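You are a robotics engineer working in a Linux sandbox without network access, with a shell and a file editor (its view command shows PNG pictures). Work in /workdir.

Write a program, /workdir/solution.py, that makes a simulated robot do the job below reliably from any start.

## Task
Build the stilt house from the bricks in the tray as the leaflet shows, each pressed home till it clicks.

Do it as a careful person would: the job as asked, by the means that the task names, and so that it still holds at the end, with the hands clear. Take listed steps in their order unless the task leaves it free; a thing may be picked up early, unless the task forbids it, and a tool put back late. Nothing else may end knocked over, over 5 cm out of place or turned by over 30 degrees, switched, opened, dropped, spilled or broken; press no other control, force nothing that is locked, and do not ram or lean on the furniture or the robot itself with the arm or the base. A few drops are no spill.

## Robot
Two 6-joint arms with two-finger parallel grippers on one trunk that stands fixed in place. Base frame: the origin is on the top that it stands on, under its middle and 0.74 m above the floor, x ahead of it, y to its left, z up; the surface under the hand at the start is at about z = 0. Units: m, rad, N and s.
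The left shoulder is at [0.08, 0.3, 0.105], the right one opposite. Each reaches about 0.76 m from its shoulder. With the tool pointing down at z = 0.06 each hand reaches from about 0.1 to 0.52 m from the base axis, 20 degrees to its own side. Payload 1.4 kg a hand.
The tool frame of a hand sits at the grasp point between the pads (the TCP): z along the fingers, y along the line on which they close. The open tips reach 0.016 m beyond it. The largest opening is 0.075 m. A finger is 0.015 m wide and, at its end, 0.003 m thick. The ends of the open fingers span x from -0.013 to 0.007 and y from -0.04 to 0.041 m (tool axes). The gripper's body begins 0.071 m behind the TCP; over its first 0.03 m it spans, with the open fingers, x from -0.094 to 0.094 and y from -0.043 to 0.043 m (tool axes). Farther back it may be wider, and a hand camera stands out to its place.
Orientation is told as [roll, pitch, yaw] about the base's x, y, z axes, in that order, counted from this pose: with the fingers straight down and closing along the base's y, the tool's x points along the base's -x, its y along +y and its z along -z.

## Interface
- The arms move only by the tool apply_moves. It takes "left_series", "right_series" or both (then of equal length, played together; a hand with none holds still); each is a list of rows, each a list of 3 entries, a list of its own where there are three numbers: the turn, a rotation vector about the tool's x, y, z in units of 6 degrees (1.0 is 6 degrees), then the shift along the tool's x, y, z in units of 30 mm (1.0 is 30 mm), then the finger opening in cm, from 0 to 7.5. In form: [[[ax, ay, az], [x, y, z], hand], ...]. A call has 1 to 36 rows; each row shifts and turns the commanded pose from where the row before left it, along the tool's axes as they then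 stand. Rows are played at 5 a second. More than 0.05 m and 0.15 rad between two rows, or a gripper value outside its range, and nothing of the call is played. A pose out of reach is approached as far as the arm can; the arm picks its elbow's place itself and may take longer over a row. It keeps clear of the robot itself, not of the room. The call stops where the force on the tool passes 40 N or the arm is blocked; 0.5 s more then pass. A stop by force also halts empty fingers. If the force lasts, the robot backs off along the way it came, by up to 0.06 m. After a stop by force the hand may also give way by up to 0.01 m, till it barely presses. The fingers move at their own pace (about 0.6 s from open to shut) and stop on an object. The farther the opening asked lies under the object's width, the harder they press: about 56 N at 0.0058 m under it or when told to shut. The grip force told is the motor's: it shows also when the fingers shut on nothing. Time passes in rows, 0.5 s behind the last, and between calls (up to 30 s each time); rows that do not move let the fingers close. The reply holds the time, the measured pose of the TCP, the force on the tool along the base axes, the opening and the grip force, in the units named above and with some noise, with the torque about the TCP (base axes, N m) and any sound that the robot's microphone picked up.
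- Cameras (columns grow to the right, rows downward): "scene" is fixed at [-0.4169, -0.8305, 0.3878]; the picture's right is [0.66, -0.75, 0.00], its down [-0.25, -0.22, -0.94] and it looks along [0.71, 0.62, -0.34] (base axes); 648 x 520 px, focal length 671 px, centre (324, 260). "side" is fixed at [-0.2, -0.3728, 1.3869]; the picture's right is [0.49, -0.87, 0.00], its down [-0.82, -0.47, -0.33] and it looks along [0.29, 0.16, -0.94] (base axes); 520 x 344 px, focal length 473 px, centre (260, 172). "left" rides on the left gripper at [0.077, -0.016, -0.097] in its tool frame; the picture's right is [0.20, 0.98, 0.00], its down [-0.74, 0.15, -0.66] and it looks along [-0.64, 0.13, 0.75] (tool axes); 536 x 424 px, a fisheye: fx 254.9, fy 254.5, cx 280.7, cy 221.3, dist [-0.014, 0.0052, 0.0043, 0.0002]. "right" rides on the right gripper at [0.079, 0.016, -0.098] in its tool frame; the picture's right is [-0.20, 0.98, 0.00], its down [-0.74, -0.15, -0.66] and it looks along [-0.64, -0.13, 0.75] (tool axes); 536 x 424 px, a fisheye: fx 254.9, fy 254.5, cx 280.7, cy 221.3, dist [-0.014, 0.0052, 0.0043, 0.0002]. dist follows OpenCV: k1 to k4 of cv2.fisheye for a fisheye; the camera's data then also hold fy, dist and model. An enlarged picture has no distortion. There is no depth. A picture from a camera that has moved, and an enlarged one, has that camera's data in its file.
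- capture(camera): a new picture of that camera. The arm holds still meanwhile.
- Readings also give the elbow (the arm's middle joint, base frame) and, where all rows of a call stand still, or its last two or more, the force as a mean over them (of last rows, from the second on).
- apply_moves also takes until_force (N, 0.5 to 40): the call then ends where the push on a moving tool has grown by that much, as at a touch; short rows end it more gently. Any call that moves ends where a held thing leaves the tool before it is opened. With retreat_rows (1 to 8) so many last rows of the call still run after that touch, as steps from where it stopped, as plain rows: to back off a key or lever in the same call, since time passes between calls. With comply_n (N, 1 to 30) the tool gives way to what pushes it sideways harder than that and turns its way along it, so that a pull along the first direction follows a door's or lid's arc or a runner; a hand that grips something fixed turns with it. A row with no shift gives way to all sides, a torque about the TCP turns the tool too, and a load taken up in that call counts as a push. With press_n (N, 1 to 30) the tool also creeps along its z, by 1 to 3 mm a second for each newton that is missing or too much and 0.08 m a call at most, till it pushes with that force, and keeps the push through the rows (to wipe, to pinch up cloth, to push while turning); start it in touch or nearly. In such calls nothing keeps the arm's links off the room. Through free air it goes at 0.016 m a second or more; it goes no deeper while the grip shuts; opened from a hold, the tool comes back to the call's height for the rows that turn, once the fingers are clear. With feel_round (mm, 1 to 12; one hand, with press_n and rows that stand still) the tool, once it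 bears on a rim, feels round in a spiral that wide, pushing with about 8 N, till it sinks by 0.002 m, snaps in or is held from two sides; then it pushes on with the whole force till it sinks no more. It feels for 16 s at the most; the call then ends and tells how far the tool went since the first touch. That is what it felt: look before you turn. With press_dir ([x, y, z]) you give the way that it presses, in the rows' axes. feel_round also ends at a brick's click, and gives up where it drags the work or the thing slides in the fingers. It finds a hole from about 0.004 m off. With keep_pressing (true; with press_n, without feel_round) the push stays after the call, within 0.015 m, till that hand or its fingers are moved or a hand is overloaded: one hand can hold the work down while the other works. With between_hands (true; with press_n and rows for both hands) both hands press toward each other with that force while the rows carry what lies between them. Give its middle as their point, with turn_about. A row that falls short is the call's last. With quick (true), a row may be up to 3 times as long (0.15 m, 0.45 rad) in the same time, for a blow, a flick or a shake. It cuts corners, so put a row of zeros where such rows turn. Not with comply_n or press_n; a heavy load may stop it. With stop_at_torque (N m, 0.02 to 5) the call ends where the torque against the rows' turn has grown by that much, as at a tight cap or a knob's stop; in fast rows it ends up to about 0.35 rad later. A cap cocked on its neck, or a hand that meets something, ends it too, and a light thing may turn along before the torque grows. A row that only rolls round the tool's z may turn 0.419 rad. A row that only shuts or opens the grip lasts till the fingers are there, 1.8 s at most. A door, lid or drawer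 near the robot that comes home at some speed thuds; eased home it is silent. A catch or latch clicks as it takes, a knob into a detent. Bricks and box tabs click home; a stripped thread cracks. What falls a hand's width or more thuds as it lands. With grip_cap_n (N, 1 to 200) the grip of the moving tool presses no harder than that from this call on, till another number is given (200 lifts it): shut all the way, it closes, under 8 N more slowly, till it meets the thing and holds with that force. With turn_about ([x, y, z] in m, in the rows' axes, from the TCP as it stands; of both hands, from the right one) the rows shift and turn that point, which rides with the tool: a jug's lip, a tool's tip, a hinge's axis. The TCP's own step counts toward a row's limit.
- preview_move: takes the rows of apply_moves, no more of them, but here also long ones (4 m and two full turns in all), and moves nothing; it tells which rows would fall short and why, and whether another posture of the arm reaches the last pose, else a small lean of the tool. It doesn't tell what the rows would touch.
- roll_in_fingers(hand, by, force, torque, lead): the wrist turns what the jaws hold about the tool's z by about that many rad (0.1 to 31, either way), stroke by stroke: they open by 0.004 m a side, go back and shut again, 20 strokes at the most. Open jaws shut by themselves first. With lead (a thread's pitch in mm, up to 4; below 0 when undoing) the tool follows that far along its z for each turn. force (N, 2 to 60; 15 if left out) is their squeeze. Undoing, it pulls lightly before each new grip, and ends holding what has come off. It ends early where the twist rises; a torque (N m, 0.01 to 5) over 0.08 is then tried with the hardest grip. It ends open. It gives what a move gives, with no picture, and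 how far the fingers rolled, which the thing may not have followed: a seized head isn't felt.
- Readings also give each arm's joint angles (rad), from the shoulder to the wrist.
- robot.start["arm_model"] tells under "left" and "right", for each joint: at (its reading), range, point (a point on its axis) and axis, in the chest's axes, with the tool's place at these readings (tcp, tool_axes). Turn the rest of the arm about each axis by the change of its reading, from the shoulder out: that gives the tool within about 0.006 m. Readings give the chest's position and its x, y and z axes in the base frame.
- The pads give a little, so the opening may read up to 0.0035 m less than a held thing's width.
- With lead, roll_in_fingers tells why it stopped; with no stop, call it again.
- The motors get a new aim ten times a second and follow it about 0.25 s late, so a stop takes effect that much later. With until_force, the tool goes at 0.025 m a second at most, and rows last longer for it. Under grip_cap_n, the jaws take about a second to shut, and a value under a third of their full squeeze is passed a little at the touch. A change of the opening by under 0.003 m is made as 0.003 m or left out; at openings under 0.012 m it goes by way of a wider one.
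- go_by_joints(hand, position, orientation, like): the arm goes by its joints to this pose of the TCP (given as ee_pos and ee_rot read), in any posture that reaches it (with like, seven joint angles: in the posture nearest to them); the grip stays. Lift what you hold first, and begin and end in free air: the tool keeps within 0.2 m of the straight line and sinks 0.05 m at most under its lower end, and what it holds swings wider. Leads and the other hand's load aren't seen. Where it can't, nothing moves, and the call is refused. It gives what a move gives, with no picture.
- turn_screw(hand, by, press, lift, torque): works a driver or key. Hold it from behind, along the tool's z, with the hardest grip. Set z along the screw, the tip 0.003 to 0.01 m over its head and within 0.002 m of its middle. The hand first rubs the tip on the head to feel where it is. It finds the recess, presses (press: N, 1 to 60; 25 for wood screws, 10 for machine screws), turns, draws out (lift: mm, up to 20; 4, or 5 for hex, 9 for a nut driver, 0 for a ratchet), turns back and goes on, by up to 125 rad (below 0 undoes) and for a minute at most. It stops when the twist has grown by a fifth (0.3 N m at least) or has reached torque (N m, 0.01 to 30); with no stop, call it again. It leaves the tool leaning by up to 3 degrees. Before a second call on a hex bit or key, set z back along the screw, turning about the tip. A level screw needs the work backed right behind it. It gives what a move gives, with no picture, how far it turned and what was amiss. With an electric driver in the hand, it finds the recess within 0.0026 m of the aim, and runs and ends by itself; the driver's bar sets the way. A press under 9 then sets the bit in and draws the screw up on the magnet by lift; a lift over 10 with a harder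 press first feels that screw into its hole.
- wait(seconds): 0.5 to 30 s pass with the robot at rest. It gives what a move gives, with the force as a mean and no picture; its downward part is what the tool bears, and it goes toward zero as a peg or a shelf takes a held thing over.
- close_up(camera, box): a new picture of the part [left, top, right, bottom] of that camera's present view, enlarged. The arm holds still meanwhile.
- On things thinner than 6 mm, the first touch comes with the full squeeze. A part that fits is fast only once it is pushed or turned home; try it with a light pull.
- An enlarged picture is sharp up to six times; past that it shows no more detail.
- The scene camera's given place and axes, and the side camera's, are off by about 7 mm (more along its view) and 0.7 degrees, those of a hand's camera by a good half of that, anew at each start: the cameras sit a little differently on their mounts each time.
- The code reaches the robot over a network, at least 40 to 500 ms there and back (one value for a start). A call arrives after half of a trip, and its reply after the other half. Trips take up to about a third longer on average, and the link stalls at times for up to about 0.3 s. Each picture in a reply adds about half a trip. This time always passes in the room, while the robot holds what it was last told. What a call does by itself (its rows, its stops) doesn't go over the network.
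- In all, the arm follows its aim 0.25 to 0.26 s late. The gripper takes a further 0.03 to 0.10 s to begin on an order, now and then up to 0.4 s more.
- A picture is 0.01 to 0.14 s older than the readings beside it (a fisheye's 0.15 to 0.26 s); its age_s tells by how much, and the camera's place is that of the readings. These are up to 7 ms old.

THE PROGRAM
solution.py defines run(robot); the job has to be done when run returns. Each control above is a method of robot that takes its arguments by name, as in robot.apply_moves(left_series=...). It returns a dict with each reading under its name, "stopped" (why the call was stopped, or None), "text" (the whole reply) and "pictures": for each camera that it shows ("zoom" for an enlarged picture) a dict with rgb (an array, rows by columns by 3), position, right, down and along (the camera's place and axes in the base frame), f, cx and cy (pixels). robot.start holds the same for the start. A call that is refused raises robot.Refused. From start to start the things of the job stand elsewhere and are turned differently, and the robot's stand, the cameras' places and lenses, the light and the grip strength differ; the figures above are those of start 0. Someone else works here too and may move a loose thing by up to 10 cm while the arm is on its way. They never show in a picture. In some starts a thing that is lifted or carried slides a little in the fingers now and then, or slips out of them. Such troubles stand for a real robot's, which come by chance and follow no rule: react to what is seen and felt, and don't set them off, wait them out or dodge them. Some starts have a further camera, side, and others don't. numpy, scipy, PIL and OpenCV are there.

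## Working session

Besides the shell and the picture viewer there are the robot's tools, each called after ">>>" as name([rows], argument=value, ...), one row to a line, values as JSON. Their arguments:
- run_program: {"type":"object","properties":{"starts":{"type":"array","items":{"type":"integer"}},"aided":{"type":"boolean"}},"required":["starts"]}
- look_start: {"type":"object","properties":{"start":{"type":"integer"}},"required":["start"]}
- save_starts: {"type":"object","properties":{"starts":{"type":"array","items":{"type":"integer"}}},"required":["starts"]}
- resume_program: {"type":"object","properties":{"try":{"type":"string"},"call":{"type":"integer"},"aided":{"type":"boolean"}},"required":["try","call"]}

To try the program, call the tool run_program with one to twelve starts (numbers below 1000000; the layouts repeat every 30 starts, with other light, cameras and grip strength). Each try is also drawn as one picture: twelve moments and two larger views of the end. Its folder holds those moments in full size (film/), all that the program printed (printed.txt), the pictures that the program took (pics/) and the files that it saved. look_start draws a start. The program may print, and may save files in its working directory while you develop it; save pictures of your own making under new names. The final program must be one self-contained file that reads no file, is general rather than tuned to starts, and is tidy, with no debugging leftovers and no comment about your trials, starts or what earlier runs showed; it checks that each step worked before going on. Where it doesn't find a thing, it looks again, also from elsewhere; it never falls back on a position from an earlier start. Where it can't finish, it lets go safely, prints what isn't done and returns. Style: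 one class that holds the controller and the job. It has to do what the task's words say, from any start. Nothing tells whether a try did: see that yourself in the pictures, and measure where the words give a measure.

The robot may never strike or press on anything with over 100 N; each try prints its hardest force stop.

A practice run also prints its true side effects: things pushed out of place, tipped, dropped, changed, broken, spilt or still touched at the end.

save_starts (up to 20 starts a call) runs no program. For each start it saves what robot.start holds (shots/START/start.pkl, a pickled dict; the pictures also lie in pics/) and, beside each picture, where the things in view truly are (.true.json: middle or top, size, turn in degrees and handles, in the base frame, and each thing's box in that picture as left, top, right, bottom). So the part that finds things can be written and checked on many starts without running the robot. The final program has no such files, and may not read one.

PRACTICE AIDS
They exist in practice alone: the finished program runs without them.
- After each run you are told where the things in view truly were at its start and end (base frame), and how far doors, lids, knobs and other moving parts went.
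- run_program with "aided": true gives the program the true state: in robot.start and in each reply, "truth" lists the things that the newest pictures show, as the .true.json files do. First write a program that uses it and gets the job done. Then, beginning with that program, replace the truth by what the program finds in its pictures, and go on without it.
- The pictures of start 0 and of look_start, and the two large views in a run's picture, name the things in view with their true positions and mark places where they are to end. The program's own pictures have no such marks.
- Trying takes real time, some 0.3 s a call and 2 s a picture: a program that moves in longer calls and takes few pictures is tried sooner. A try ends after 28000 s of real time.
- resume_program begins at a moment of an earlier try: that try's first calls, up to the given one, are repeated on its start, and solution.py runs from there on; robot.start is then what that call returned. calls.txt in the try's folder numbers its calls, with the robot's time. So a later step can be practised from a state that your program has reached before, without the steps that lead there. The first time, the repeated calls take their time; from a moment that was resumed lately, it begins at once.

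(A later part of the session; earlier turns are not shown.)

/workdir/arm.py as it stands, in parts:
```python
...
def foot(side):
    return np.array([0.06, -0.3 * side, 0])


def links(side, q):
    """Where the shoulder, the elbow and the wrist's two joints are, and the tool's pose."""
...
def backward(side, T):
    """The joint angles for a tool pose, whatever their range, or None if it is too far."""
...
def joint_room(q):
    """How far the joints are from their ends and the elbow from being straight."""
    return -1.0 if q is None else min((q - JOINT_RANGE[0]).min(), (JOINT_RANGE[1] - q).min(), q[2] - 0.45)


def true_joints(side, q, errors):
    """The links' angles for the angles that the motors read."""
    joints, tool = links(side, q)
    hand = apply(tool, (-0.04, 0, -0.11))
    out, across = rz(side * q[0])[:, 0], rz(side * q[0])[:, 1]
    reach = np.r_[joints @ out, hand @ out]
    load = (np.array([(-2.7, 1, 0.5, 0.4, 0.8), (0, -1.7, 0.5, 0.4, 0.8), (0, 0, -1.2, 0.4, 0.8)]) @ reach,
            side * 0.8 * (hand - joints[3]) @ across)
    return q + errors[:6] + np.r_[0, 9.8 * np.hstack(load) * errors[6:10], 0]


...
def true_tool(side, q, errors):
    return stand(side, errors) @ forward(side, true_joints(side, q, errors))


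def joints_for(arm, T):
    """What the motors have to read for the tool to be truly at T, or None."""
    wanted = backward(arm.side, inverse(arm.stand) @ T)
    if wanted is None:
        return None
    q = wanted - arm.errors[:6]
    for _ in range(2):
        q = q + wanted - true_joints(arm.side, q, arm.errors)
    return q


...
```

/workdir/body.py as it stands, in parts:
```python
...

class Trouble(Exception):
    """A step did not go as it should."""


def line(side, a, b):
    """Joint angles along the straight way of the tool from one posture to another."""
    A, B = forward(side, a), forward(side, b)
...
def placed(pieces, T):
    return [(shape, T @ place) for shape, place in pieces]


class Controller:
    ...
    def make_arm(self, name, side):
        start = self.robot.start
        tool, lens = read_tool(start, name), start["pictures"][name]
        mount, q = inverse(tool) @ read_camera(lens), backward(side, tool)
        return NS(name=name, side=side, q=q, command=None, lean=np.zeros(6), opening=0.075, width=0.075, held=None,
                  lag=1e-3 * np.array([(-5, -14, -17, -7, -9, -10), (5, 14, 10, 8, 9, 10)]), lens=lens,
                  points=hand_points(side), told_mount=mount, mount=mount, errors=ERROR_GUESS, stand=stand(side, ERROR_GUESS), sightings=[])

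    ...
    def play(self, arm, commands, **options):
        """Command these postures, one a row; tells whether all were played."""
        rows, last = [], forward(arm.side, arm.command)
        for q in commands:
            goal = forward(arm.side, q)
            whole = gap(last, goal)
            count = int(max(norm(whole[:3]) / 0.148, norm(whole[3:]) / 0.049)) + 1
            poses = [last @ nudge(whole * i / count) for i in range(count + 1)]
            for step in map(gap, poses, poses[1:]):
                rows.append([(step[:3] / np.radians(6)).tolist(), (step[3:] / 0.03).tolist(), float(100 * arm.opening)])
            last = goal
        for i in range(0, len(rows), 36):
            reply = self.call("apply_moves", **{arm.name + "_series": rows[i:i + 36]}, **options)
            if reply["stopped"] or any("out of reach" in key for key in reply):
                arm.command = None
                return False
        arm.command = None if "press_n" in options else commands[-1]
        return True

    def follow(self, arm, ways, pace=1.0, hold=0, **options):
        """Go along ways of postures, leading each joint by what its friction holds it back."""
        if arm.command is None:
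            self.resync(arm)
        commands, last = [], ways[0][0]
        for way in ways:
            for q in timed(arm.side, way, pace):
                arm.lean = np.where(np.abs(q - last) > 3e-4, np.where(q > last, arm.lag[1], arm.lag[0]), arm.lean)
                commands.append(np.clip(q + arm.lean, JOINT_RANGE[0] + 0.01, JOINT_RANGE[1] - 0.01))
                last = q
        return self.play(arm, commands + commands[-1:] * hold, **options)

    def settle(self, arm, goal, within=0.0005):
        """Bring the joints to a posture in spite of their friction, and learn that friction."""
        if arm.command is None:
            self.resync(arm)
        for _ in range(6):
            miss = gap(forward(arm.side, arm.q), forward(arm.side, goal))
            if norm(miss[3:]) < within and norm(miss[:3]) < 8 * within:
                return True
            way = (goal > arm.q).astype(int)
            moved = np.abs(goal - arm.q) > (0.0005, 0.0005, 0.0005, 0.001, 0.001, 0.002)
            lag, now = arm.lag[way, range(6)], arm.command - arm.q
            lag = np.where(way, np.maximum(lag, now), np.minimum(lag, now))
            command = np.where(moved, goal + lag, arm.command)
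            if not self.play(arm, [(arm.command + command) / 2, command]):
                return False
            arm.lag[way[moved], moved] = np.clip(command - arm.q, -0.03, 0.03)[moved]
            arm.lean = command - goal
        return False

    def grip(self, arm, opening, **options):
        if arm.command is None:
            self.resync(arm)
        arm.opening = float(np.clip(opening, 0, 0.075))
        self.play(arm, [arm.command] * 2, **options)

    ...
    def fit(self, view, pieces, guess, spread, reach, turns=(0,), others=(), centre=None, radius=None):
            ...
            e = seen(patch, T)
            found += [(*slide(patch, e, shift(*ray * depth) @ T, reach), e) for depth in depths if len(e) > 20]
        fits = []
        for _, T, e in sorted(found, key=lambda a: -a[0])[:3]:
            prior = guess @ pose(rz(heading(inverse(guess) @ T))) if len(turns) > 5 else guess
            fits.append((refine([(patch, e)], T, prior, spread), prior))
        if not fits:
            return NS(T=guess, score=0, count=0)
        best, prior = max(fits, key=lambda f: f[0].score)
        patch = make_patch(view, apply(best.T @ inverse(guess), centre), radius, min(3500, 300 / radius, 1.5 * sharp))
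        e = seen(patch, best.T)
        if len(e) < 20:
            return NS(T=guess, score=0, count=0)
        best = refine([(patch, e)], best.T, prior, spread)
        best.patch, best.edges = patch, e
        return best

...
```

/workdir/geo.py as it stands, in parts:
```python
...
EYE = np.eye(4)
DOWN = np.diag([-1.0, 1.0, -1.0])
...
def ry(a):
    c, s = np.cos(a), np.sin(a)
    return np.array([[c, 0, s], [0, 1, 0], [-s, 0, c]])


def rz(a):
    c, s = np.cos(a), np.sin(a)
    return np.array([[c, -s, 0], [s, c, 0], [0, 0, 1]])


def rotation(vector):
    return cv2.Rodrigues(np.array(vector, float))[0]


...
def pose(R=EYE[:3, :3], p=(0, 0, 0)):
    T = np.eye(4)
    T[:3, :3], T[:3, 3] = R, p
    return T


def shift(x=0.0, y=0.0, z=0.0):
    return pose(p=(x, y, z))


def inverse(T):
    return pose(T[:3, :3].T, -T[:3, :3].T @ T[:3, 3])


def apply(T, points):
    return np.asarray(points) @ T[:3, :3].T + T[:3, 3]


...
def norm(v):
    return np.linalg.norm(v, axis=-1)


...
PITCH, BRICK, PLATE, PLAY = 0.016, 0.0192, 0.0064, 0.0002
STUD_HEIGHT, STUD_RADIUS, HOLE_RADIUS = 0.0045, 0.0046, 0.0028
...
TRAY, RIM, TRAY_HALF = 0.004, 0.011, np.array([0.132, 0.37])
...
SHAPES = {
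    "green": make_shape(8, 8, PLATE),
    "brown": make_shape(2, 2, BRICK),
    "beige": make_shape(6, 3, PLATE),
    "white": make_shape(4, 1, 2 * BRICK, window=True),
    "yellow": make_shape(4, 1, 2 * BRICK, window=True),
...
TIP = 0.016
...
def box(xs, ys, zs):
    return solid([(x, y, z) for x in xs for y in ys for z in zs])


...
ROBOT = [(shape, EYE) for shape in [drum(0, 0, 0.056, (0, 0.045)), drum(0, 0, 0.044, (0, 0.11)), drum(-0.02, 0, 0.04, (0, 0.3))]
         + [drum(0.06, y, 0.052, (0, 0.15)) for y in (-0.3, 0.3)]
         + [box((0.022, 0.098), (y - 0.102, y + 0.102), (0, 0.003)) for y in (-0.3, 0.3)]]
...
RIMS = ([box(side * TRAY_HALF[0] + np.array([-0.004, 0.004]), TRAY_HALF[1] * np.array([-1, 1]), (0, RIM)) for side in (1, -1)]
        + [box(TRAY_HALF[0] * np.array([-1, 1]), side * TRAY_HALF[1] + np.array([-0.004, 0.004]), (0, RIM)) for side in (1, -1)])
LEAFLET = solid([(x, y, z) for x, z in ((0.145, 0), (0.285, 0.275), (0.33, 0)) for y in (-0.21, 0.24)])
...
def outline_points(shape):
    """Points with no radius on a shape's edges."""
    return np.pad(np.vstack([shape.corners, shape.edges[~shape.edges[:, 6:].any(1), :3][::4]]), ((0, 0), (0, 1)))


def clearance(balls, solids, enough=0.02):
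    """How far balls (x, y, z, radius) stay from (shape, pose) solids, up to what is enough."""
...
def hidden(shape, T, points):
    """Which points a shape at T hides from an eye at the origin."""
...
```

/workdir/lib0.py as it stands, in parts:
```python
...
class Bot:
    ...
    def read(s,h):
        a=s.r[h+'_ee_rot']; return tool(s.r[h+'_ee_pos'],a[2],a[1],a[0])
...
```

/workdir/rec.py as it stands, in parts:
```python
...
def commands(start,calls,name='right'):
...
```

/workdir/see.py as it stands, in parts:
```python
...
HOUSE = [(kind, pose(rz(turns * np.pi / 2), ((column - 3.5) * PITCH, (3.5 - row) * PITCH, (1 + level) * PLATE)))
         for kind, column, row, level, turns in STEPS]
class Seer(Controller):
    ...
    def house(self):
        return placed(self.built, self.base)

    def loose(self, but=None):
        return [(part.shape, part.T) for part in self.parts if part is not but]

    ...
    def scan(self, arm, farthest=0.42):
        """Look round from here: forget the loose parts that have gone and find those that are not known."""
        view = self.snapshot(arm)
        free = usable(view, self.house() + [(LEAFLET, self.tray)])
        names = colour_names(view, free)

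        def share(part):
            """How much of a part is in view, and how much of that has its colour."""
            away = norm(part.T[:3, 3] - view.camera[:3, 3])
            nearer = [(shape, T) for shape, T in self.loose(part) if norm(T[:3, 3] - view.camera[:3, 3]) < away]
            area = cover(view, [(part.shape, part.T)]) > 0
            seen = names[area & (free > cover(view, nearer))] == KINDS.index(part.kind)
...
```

```bash
cd /workdir && python3 - <<'EOF'
import re
s=open('arm.py').read()
s=s.replace('''def true_joints(side, q, errors):
    """The links' angles for the angles that the motors read."""
    joints, tool = links(side, q)
    hand = apply(tool, (-0.04, 0, -0.11))
    out, across = rz(side * q[0])[:, 0], rz(side * q[0])[:, 1]
    reach = np.r_[joints @ out, hand @ out]
    load = (np.array([(-2.7, 1, 0.5, 0.4, 0.8), (0, -1.7, 0.5, 0.4, 0.8), (0, 0, -1.2, 0.4, 0.8)]) @ reach,
            side * 0.8 * (hand - joints[3]) @ across)
    return q + errors[:6] + np.r_[0, 9.8 * np.hstack(load) * errors[6:10], 0]
''','''def true_joints(side, q, errors, push=0):
    """The links' angles for the angles that the motors read, while the tool pushes down with so many newtons."""
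    joints, tool = links(side, q)
    points = np.vstack([joints, apply(tool, [(-0.04, 0, -0.11), (0, 0, TIP)])]) @ rz(side * q[0])
    weights = np.array([0, 9.8, 4.9, 3.9, 7.8, -push])
    torques = [weights[i:] @ (points[i:, 0] - points[i, 0]) for i in range(3)]
    torques.append(side * weights[3:] @ (points[3:, 1] - points[3, 1]))
    return q + errors[:6] + np.r_[0, torques * errors[6:10], 0]
''')
s=s.replace('def joints_for(arm, T):','def joints_for(arm, T, push=0):').replace('true_joints(arm.side, q, arm.errors)\n','true_joints(arm.side, q, arm.errors, push)\n')
open('arm.py','w').write(s)

s=open('body.py').read()
s=s.replace('''


class Trouble(Exception):
    """A step did not go as it should."""
''','')
a=s.index('    def settle('); b=s.index('    def grip(')
s=s[:a]+s[b:]
s=s.replace("(-5, -14, -17, -7, -9, -10), (5, 14, 10, 8, 9, 10)","(-5, -22, -12, -7, -11, -10), (10, 9, 17, 9, 14, 15)")
s=s.replace('''"""Command these postures, one a row; tells whether all were played."""''','''"""Command these postures, one a row."""''')
s=s.replace('''                arm.command = None
                return False
        arm.command = None if "press_n" in options else commands[-1]
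        return True
''','''                arm.command = None
                if not options:
                    raise RuntimeError(f"the {arm.name} arm was stopped")
                return
        arm.command = None if "press_n" in options else commands[-1]
''')
s=s.replace("        return self.play(arm, commands + commands[-1:] * hold, **options)","        self.play(arm, commands + commands[-1:] * hold, **options)")
open('body.py','w').write(s)

s=open('see.py').read()
s=s.replace("self.house() + [(LEAFLET, self.tray)])","self.house() + ROBOT + [(LEAFLET, self.tray)])")
s=s.replace("key=lambda f: f[0].score)","key=lambda f: (f[0].score - 0.18) * f[0].count)")
open('see.py','w').write(s)
EOF
cat > plan.py <<'EOF'
from see import *

TABLE = box((-1, 2), (-2, 2), (-0.1, 0))
TRAY_FLOOR = box(*np.outer(TRAY_HALF, (-1, 1)), (0, TRAY))
# Loose parts may stand anywhere below this; hands travel above it.
CLUTTER = box((-1, 2), (-2, 2), (-0.1, 0.046))


def hand_pose(point, low, turn, lean):
    """The tool's pose with its pads over a point and its tips at a height, leaning toward its camera."""
    R = rz(turn) @ ry(-lean) @ DOWN
    tip = np.r_[point[:2] + 0.005 * R[:2, 2], low + 0.0065 * abs(np.sin(lean))]
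    return pose(R, tip - TIP * R[:, 2])


def building_grips(kind):
    """The ways to hold a part while it is pressed home: the tool's pose in its frame, the width and a cost."""
    shape, grips = SHAPES[kind], []

    def add(across, x, low, cost, leans=(0, 14), width=None):
        for turn in (0, np.pi):
            for lean in leans:
                T = hand_pose(np.array([x, 0]), low, turn + np.pi / 2 * (across == "x"), np.radians(lean))
                grips.append(NS(T=T, width=width or 2 * shape.half[int(across == "y")], cost=cost + abs(lean) / 30,
                                on_studs=bool(width)))

    if kind in ("brown", "blue"):
        for across in "xy":
            add(across, 0, 0.007, 0, (0, 14, 27))
    elif kind == "grey":
        add("y", -0.003, 0.006, 0)
        add("y", 0.002, 0.006, 0, (27,))
    elif kind == "red":
        add("y", 0.003, 0.003, 0)
    elif shape.window:
        add("y", 0, shape.height - 0.01, 0)
        add("x", 0, shape.height - 0.012, 0.8)
    else:
        add("y", 0, 0.0015, 0)
        add("y", 0, PLATE + 0.001, 1.5, (0,), 2 * (shape.studs[-1, 1] + STUD_RADIUS))
    return grips


def carrying_grips(part):
    """The ways to take up a part as it lies, in the same form."""
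    shape, grips = part.shape, []
    centre, corners = apply(part.T, shape.centre), apply(part.T, shape.corners)
    floor, top = corners[:, 2].min(), corners[:, 2].max() - STUD_HEIGHT * (part.T[2, 2] > 0.9)
    low = floor + max(0.0015, (top - floor - 0.011) * (0.3 if shape.slope else 1))
    for axis in (0, 1):
        if abs(part.T[2, axis]) > 0.2 or shape.half[axis] > 0.033:
            continue
        turn = np.arctan2(part.T[1, axis], part.T[0, axis]) - np.pi / 2
        way = rz(turn)[:, 0]
        room = np.ptp(corners @ way) / 2 - 0.011
        for along in (a for a in (0, 0.005, -0.005, 0.018, -0.018, 0.034, -0.034) if abs(a) <= max(room, 0)):
            for lean in (0, 15, -15, 30, -25, 44):
                for flip in (0, np.pi):
                    T = hand_pose(centre + along * way, 0.0015 + floor if shape.slope and axis == 0 else low, turn + flip, np.radians(lean))
                    cost = 25 * abs(along) + abs(lean) / 40 + 0.3 * (shape.half[axis] > 0.03) + 0.5 * (shape.slope and axis == 0)
                    grips.append(NS(T=inverse(part.T) @ T, width=2 * shape.half[axis], cost=cost, on_studs=False))
    return sorted(grips, key=lambda grip: grip.cost)


def alike(shape, T):
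    """The poses of a shape that can't be told from T."""
    return [T @ pose(rz(2 * np.pi * k / shape.turns)) for k in range(shape.turns)]


def bearing(arm, point):
    """The direction of a point from an arm's foot."""
    return np.arctan2(*(point - foot(arm.side))[1::-1])


class Planner(Seer):
    # ------------------------------------------------------------ planning

    def fixtures(self):
        return ROBOT + [(shape, self.tray) for shape in RIMS + [LEAFLET] if self.tray is not None]

    def things(self, but=None):
        """All that a hand has to keep clear of, except the table and the tray's floor."""
        return self.fixtures() + self.house() + self.loose(but)

    def posture(self, arm, T, room=0.05):
        """The posture for a tool pose if the arm has room to spare there."""
        if joint_room(backward(arm.side, T)) > room - 0.2:
            q = joints_for(arm, T)
            if joint_room(q) > room:
                return q

    def above(self, arm, T, rise):
        """The posture with the tool raised over T; it leans outward where the wrist can't keep it as it is."""
        T, tilt = shift(z=rise) @ T, rotation(-0.015 * rz(bearing(arm, T[:3, 3]))[:, 1])
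        for _ in range(50):
            q = self.posture(arm, T, 0.03)
            if q is not None:
                return q
            T = pose(tilt @ T[:3, :3], T[:3, 3])
        raise RuntimeError("a place is out of reach")

    def hand_at(self, arm, T, opening):
        """Balls that stand for the hand and what it holds."""
        balls = arm.points[:, :4] + np.outer(arm.points[:, 4], (0, opening / 2, 0, 0))
        if arm.held:
            outline = outline_points(arm.held.shape)
            balls = np.vstack([balls, np.c_[apply(arm.held.T, outline[:, :3]), outline[:, 3]]])
        return np.c_[apply(T, balls[:, :3]), balls[:, 3]]

    def room(self, arm, q, solids, enough=0.015):
        opening = arm.held.width if arm.held else max(arm.width, arm.opening)
        return clearance(self.hand_at(arm, true_tool(arm.side, q, arm.errors), opening), solids, enough)

    def reach(self, arm, T, width, solids, gaps):
        """How the empty hand can be at T round a thing of this width: the opening and a cost, or None."""
        q = self.posture(arm, T)
        if q is None or self.posture(arm, shift(z=0.008) @ T, 0.03) is None:
            return None
        if clearance(self.hand_at(arm, T, width), solids + [(TABLE, EYE), (TRAY_FLOOR, self.tray)], 0.004) < 0.0007:
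            return None
        gaps = np.minimum(gaps, (0.075 - width) / 2)
        rooms = [min(g, clearance(self.hand_at(arm, T, width + 2 * g), solids, 0.006)) for g in gaps]
        best = int(np.argmax(rooms))
        if rooms[best] < 0.0009:
            return None
        return NS(opening=width + 2 * gaps[best], cost=0.003 / rooms[best] + 0.08 / joint_room(q) + 0.2 * abs(q[5]))

    def ways_in(self, arm, kind, place, built, base, others):
        """The good grips with which an arm can set a part into its place, each with the part's pose there."""
        ways, house = [], placed(built, base)
        for grip in building_grips(kind):
            for T in alike(SHAPES[kind], place):
                tool = base @ T @ grip.T
                how = self.reach(arm, tool, grip.width, self.fixtures() + house + others,
                                 (0.0017,) if grip.on_studs else (0.005, 0.0035, 0.002))
                if how:
                    eye = inverse(tool @ arm.mount)
                    points = apply(eye @ base @ T, SHAPES[kind].corners)
                    blind = np.any([hidden(shape, eye @ P, points) for shape, P in house], 0).mean()
                    cost = grip.cost + how.cost + 4 * blind + 10 * (blind > 0.5)
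                    ways.append(NS(arm=arm, grip=grip, place=T, opening=how.opening, cost=cost))
        ways.sort(key=lambda way: way.cost)
        return [way for way in ways if way.cost < ways[0].cost + 1.5]

    def choose_front(self):
        """Turn the plan on the square base so that every step is within easy reach."""
        def cost(base):
            built, total = self.built[:1], 0
            for kind, place in HOUSE:
                ways = self.ways_in(self.right, kind, place, built, base, [])
                total, built = total + (ways[0].cost if ways else 30), built + [(SHAPES[kind], place)]
            return total

        self.base = min(alike(SHAPES["green"], self.base), key=cost)

    def way_to_take(self, arm, part, grip, T=None):
        gaps = (0.004, 0.003) if grip.on_studs else (0.007, 0.005, 0.0035, 0.0025)
        return self.reach(arm, (part.T if T is None else T) @ grip.T, grip.width, self.things(part), gaps)

    def plan_direct(self, parts, ways):
        """The best part to take and set in at once: the part, the way in and the opening for taking it."""
        plans = []
        for part in parts:
            for way in ways if part.T[2, 2] > 0.9 else ():
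                how = self.way_to_take(way.arm, part, way.grip)
                if how:
                    plans.append(NS(part=part, arm=way.arm, grip=way.grip, way=way, opening=how.opening, cost=way.cost + how.cost))
        return min(plans, key=lambda plan: plan.cost, default=None)

    def free_spots(self, part):
        """Points in and before the tray where a part has room, the roomiest and nearest first."""
        solids, spots = self.things(part), []
        for point in apply(self.tray, [(x, y, 0) for x in np.arange(-0.25, 0.12, 0.02) for y in np.arange(-0.35, 0.36, 0.02)]):
            point[2] = self.floor(point)
            room = clearance(np.array([np.r_[point[:2], point[2] + 0.002, 0]]), solids, 0.09)
            room = min(room, clearance(np.array([np.r_[point[:2], TRAY + 0.002, 0.025]]), self.house(), 0.09))
            if room > part.shape.half.min() + 0.008 and point[0] > 0.11:
                spots.append((norm(point - part.T[:3, 3]) * 2 - 20 * min(room - norm(part.shape.half), 0.02) + 0.3 * (point[2] == 0), point))
        return [point for _, point in sorted(spots, key=lambda spot: spot[0])]

    def plan_move(self, part, ways):
        """How to set a part down elsewhere, so that one of these ways in can take it from there."""
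        takes = []
        for arm in self.arms:
            found = ((grip, self.way_to_take(arm, part, grip)) for grip in carrying_grips(part))
            takes += [(arm, grip, how) for grip, how in islice(((g, h) for g, h in found if h), 8)]
        takes.sort(key=lambda take: take[1].cost + take[2].cost + 0.5 * (take[0] is self.left))
        outline, solids, plans = outline_points(part.shape), self.things(part), []
        for point in self.free_spots(part) if takes else ():
            for turn in np.arange(0, 2 * np.pi, np.pi / 6):
                T = pose(rz(turn), point)
                usable_takes = [t for t in takes if joint_room(backward(t[0].side, T @ t[1].T)) > 0.05]
                if not usable_takes or ways and not any(joint_room(backward(w.arm.side, T @ w.grip.T)) > 0.1 for w in ways):
                    continue
                if clearance(np.c_[apply(T, outline[:, :3]), outline[:, 3]], solids) < 0.009:
                    continue
                after = [w.cost + h.cost for w in ways[:4] for h in [self.way_to_take(w.arm, part, w.grip, T)] if h] if ways else [0]
                for arm, grip, how in usable_takes if after else ():
                    there = self.way_to_take(arm, part, grip, T)
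                    if there:
                        cost = grip.cost + how.cost + there.cost + min(after) + 0.5 * (arm is self.left)
                        plans.append(NS(part=part, arm=arm, grip=grip, way=None, opening=how.opening, spot=T, release=there.opening, cost=cost))
                        break
            if len(plans) > 15:
                break
        return min(plans, key=lambda plan: plan.cost, default=None)
EOF
sed -i 's/        return placed(self.built, self.base)/        return [] if self.base is None else placed(self.built, self.base)/' see.py
(python3 t18.py $(seq 0 14) > /tmp/a.txt & python3 t18.py $(seq 15 29) > /tmp/b.txt; wait; cat /tmp/a.txt /tmp/b.txt | sed 's/bro 1\.[0-9] //g; s/whi 1\.[0-9] //g')
```

```text
0 4s m14 f-103 bro 2.3 bro 2.2 bro 2.3 bro 2.3 bei 1.8 R> bei 6.0 whi 2.0 yel 2.3 L> yel 2.4 red 1.9 red 1.8 bla 2.2 R> gre 4.3 blu 3.1
1 3s m13 f-120 bro 2.2 bro 2.2 bro 2.2 bro 2.3 bei 1.9 bei 5.9 whi 2.1 yel 2.3 R> yel 2.5 red 1.9 red 1.8 bla 2.6 gre 4.6 blu 3.1
2 5s m12 f-2 bro 2.1 bro 2.4 bro 2.5 bro 2.5 bei 1.8 R> bei 6.3 whi 2.0 yel 2.4 yel 2.8 red 1.8 red 2.3 bla 3.0 R> gre 4.3 blu 3.4
3 5s m6 f-106 bro 2.2 bro 2.2 bro 2.4 L> bro 2.4 bei 1.7 L> bei 5.9 whi 2.1 whi 2.0 yel 2.4 L> yel 2.5 red 2.4 R> red 2.0 bla 2.5 gre 5.3 blu 3.2
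4 4s m15 f-175 bro 2.2 bro 2.2 bro 2.2 bro 2.2 bei 1.9 bei 6.3 yel 2.3 yel 2.6 red 1.8 R> red 1.7 bla 2.2 R> gre 4.2 blu 3.1
5 3s m17 f-107 bro 2.3 bro 2.2 bro 2.2 bro 2.2 bei 1.7 bei 6.0 whi 2.1 yel 2.3 L> yel 2.4 red 1.9 red 1.9 bla 2.2 gre 4.3 blu 2.9
6 5s m7 f-102 bro 2.3 bro 2.3 bro 2.4 L> bro 2.6 bei 1.9 L> bei 5.8 whi 2.1 whi 2.0 L> yel 2.3 L> yel 2.6 red 2.6 red 2.1 bla 2.6 R> gre 4.3 blu 3.0
7 4s m9 f-70 bro 2.2 bro 2.2 bro 2.3 bro 2.8 bei 1.5 R> bei 5.9 yel 2.1 yel 2.6 red 2.0 red 2.1 bla 2.0 gre 4.1 blu 2.9
8 3s m15 f-109 bro 2.2 bro 2.2 bro 2.4 bro 2.7 bei 1.7 bei 5.9 whi 2.5 yel 2.1 yel 2.4 red 3.0 L> red 2.1 bla 2.2 gre 4.4 blu 3.2
9 3s m9 f-67 bro 2.1 bro 2.4 bro 2.4 bro 2.7 bei 1.6 bei 5.8 whi 2.2 yel 2.0 yel 2.4 red 1.9 red 2.1 bla 2.0 gre 5.5 blu 3.0
10 4s m11 f-48 bro 2.1 bro 2.5 bro 2.4 bro 2.6 bei 1.6 L> bei 5.7 whi 2.1 whi 2.0 yel 2.1 yel 2.5 red 2.1 red 2.9 bla 2.3 gre 4.0 blu 3.1
11 4s m7 f-121 bro 2.2 bro 2.3 bro 2.8 L> bro 2.5 bei 1.9 L> bei 6.0 whi 2.0 whi 2.6 yel 2.4 L> yel 2.5 red 2.9 red 2.1 bla 3.4 gre 4.4 blu 5.8
12 4s m12 f-93 bro 2.2 bro 2.6 bro 2.7 bro 2.7 bei 2.1 R> bei 5.7 whi 2.0 yel 2.2 yel 2.5 red 1.8 red 1.9 bla 2.1 R> gre 4.4 blu 3.0
13 5s m11 f-131 bro 2.1 bro 2.4 bro 2.5 bro 2.6 bei 2.0 L> bei 6.0 L> yel 2.3 L> yel 2.6 red 2.2 red 2.3 bla 2.5 gre 4.3 blu 3.2
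14 4s m5 f-56 bro 2.1 bro 2.2 bro 2.3 bro 2.8 bei 1.6 L> bei 5.8 yel 2.1 L> yel 2.4 red 2.0 red 2.5 bla 2.1 gre 4.2 blu 3.2
15 5s m7 f-78 bro 2.1 bro 2.4 bro 2.2 bro 2.5 bei 1.5 R> bei 5.6 whi 2.0 yel 2.3 L> yel 2.4 red 1.8 red 2.0 bla 2.1 gre 4.3 blu 3.0
16 5s m5 f-76 bro 2.1 bro 2.2 bro 2.4 L> bro 2.2 bei 1.6 R> bei 6.0 yel 2.2 yel 2.5 red 2.5 red 3.3 bla 2.1 gre 4.1 L> blu 3.0
17 5s m9 f-57 bro 2.0 bro 2.1 bro 2.2 bro 2.4 bei 1.5 L> bei 5.7 yel 2.1 L> yel 2.4 red 1.8 red 2.9 bla 2.2 gre 3.8 L> blu 3.0
18 4s m15 f-126 bro 2.2 bro 2.2 bro 2.2 bro 2.2 bei 1.8 L> bei 6.1 yel 2.6 L> yel 2.7 red 2.0 red 2.0 bla 2.2 gre 4.2 blu 3.2
19 4s m13 f-160 bro 2.0 bro 2.1 bro 2.1 bro 2.2 bei 1.8 bei 6.4 whi 4.1 yel 2.5 YELLOW! red 1.7 red 1.8 bla 2.5 R> gre 4.2 blu 3.0
20 4s m7 f-90 bro 2.1 bro 2.1 bro 2.3 bro 2.2 bei 1.6 L> bei 5.9 whi 2.0 whi 2.1 yel 2.3 yel 2.8 red 2.4 red 2.4 bla 2.5 gre 4.4 L> blu 2.9
21 4s m6 f-91 bro 2.1 bro 2.1 bro 2.6 bro 2.7 bei 1.7 R> bei 5.8 whi 2.4 yel 2.1 L> yel 2.3 red 1.9 red 1.9 bla 2.0 gre 4.2 blu 3.0
22 4s m6 f-99 bro 2.1 bro 2.1 bro 2.3 bro 2.3 bei 1.7 R> bei 5.8 yel 2.2 L> yel 2.4 red 2.9 red 1.8 bla 2.0 gre 4.4 blu 3.1
23 4s m4 f-95 bro 2.2 bro 2.3 bro 2.4 bro 2.4 bei 1.7 L> bei 5.9 whi 2.1 yel 2.4 L> yel 2.6 red 2.1 red 1.7 bla 2.5 R> gre 4.3 blu 3.2
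24 5s m15 f-51 bro 2.1 bro 2.5 bro 3.0 BROWN! bei 1.8 BEIGE! whi 2.3 yel 2.2 yel 2.8 red 2.0 red 3.3 R> bla 2.4 R> gre 4.3 blu 3.0
25 4s m15 f-12 bro 2.2 bro 2.2 bro 2.2 bro 2.2 bei 1.8 bei 6.0 R> yel 2.4 yel 2.5 red 1.7 red 2.2 bla 2.2 R> gre 5.2 blu 3.0
26 5s m6 f-112 bro 2.2 bro 2.2 bro 2.3 bro 2.5 bei 1.7 R> bei 5.9 whi 2.0 yel 2.3 R> yel 2.5 R> red 1.9 red 1.8 BLACK! gre 4.0 blu 3.5
27 7s m7 f-115 bro 2.2 bro 2.2 bro 2.2 L> bro 2.6 bei 1.9 BEIGE! whi 2.0 whi 2.1 L> yel 2.4 L> yel 2.6 R> red 2.3 L> red 2.1 bla 2.5 R> gre 4.1 L> blu 3.2
28 4s m13 f-53 bro 2.1 bro 2.2 bro 2.4 bro 3.3 bei 1.5 L> bei 5.7 whi 2.0 yel 2.1 L> yel 2.5 red 1.8 red 2.6 bla 3.0 gre 5.0 blu 3.1
29 3s m10 f-108 bro 2.2 bro 2.2 bro 2.3 bro 3.1 bei 1.8 L> bei 5.7 yel 2.3 yel 2.7 red 1.7 red 2.2 bla 2.2 gre 5.6 blu 3.1
```

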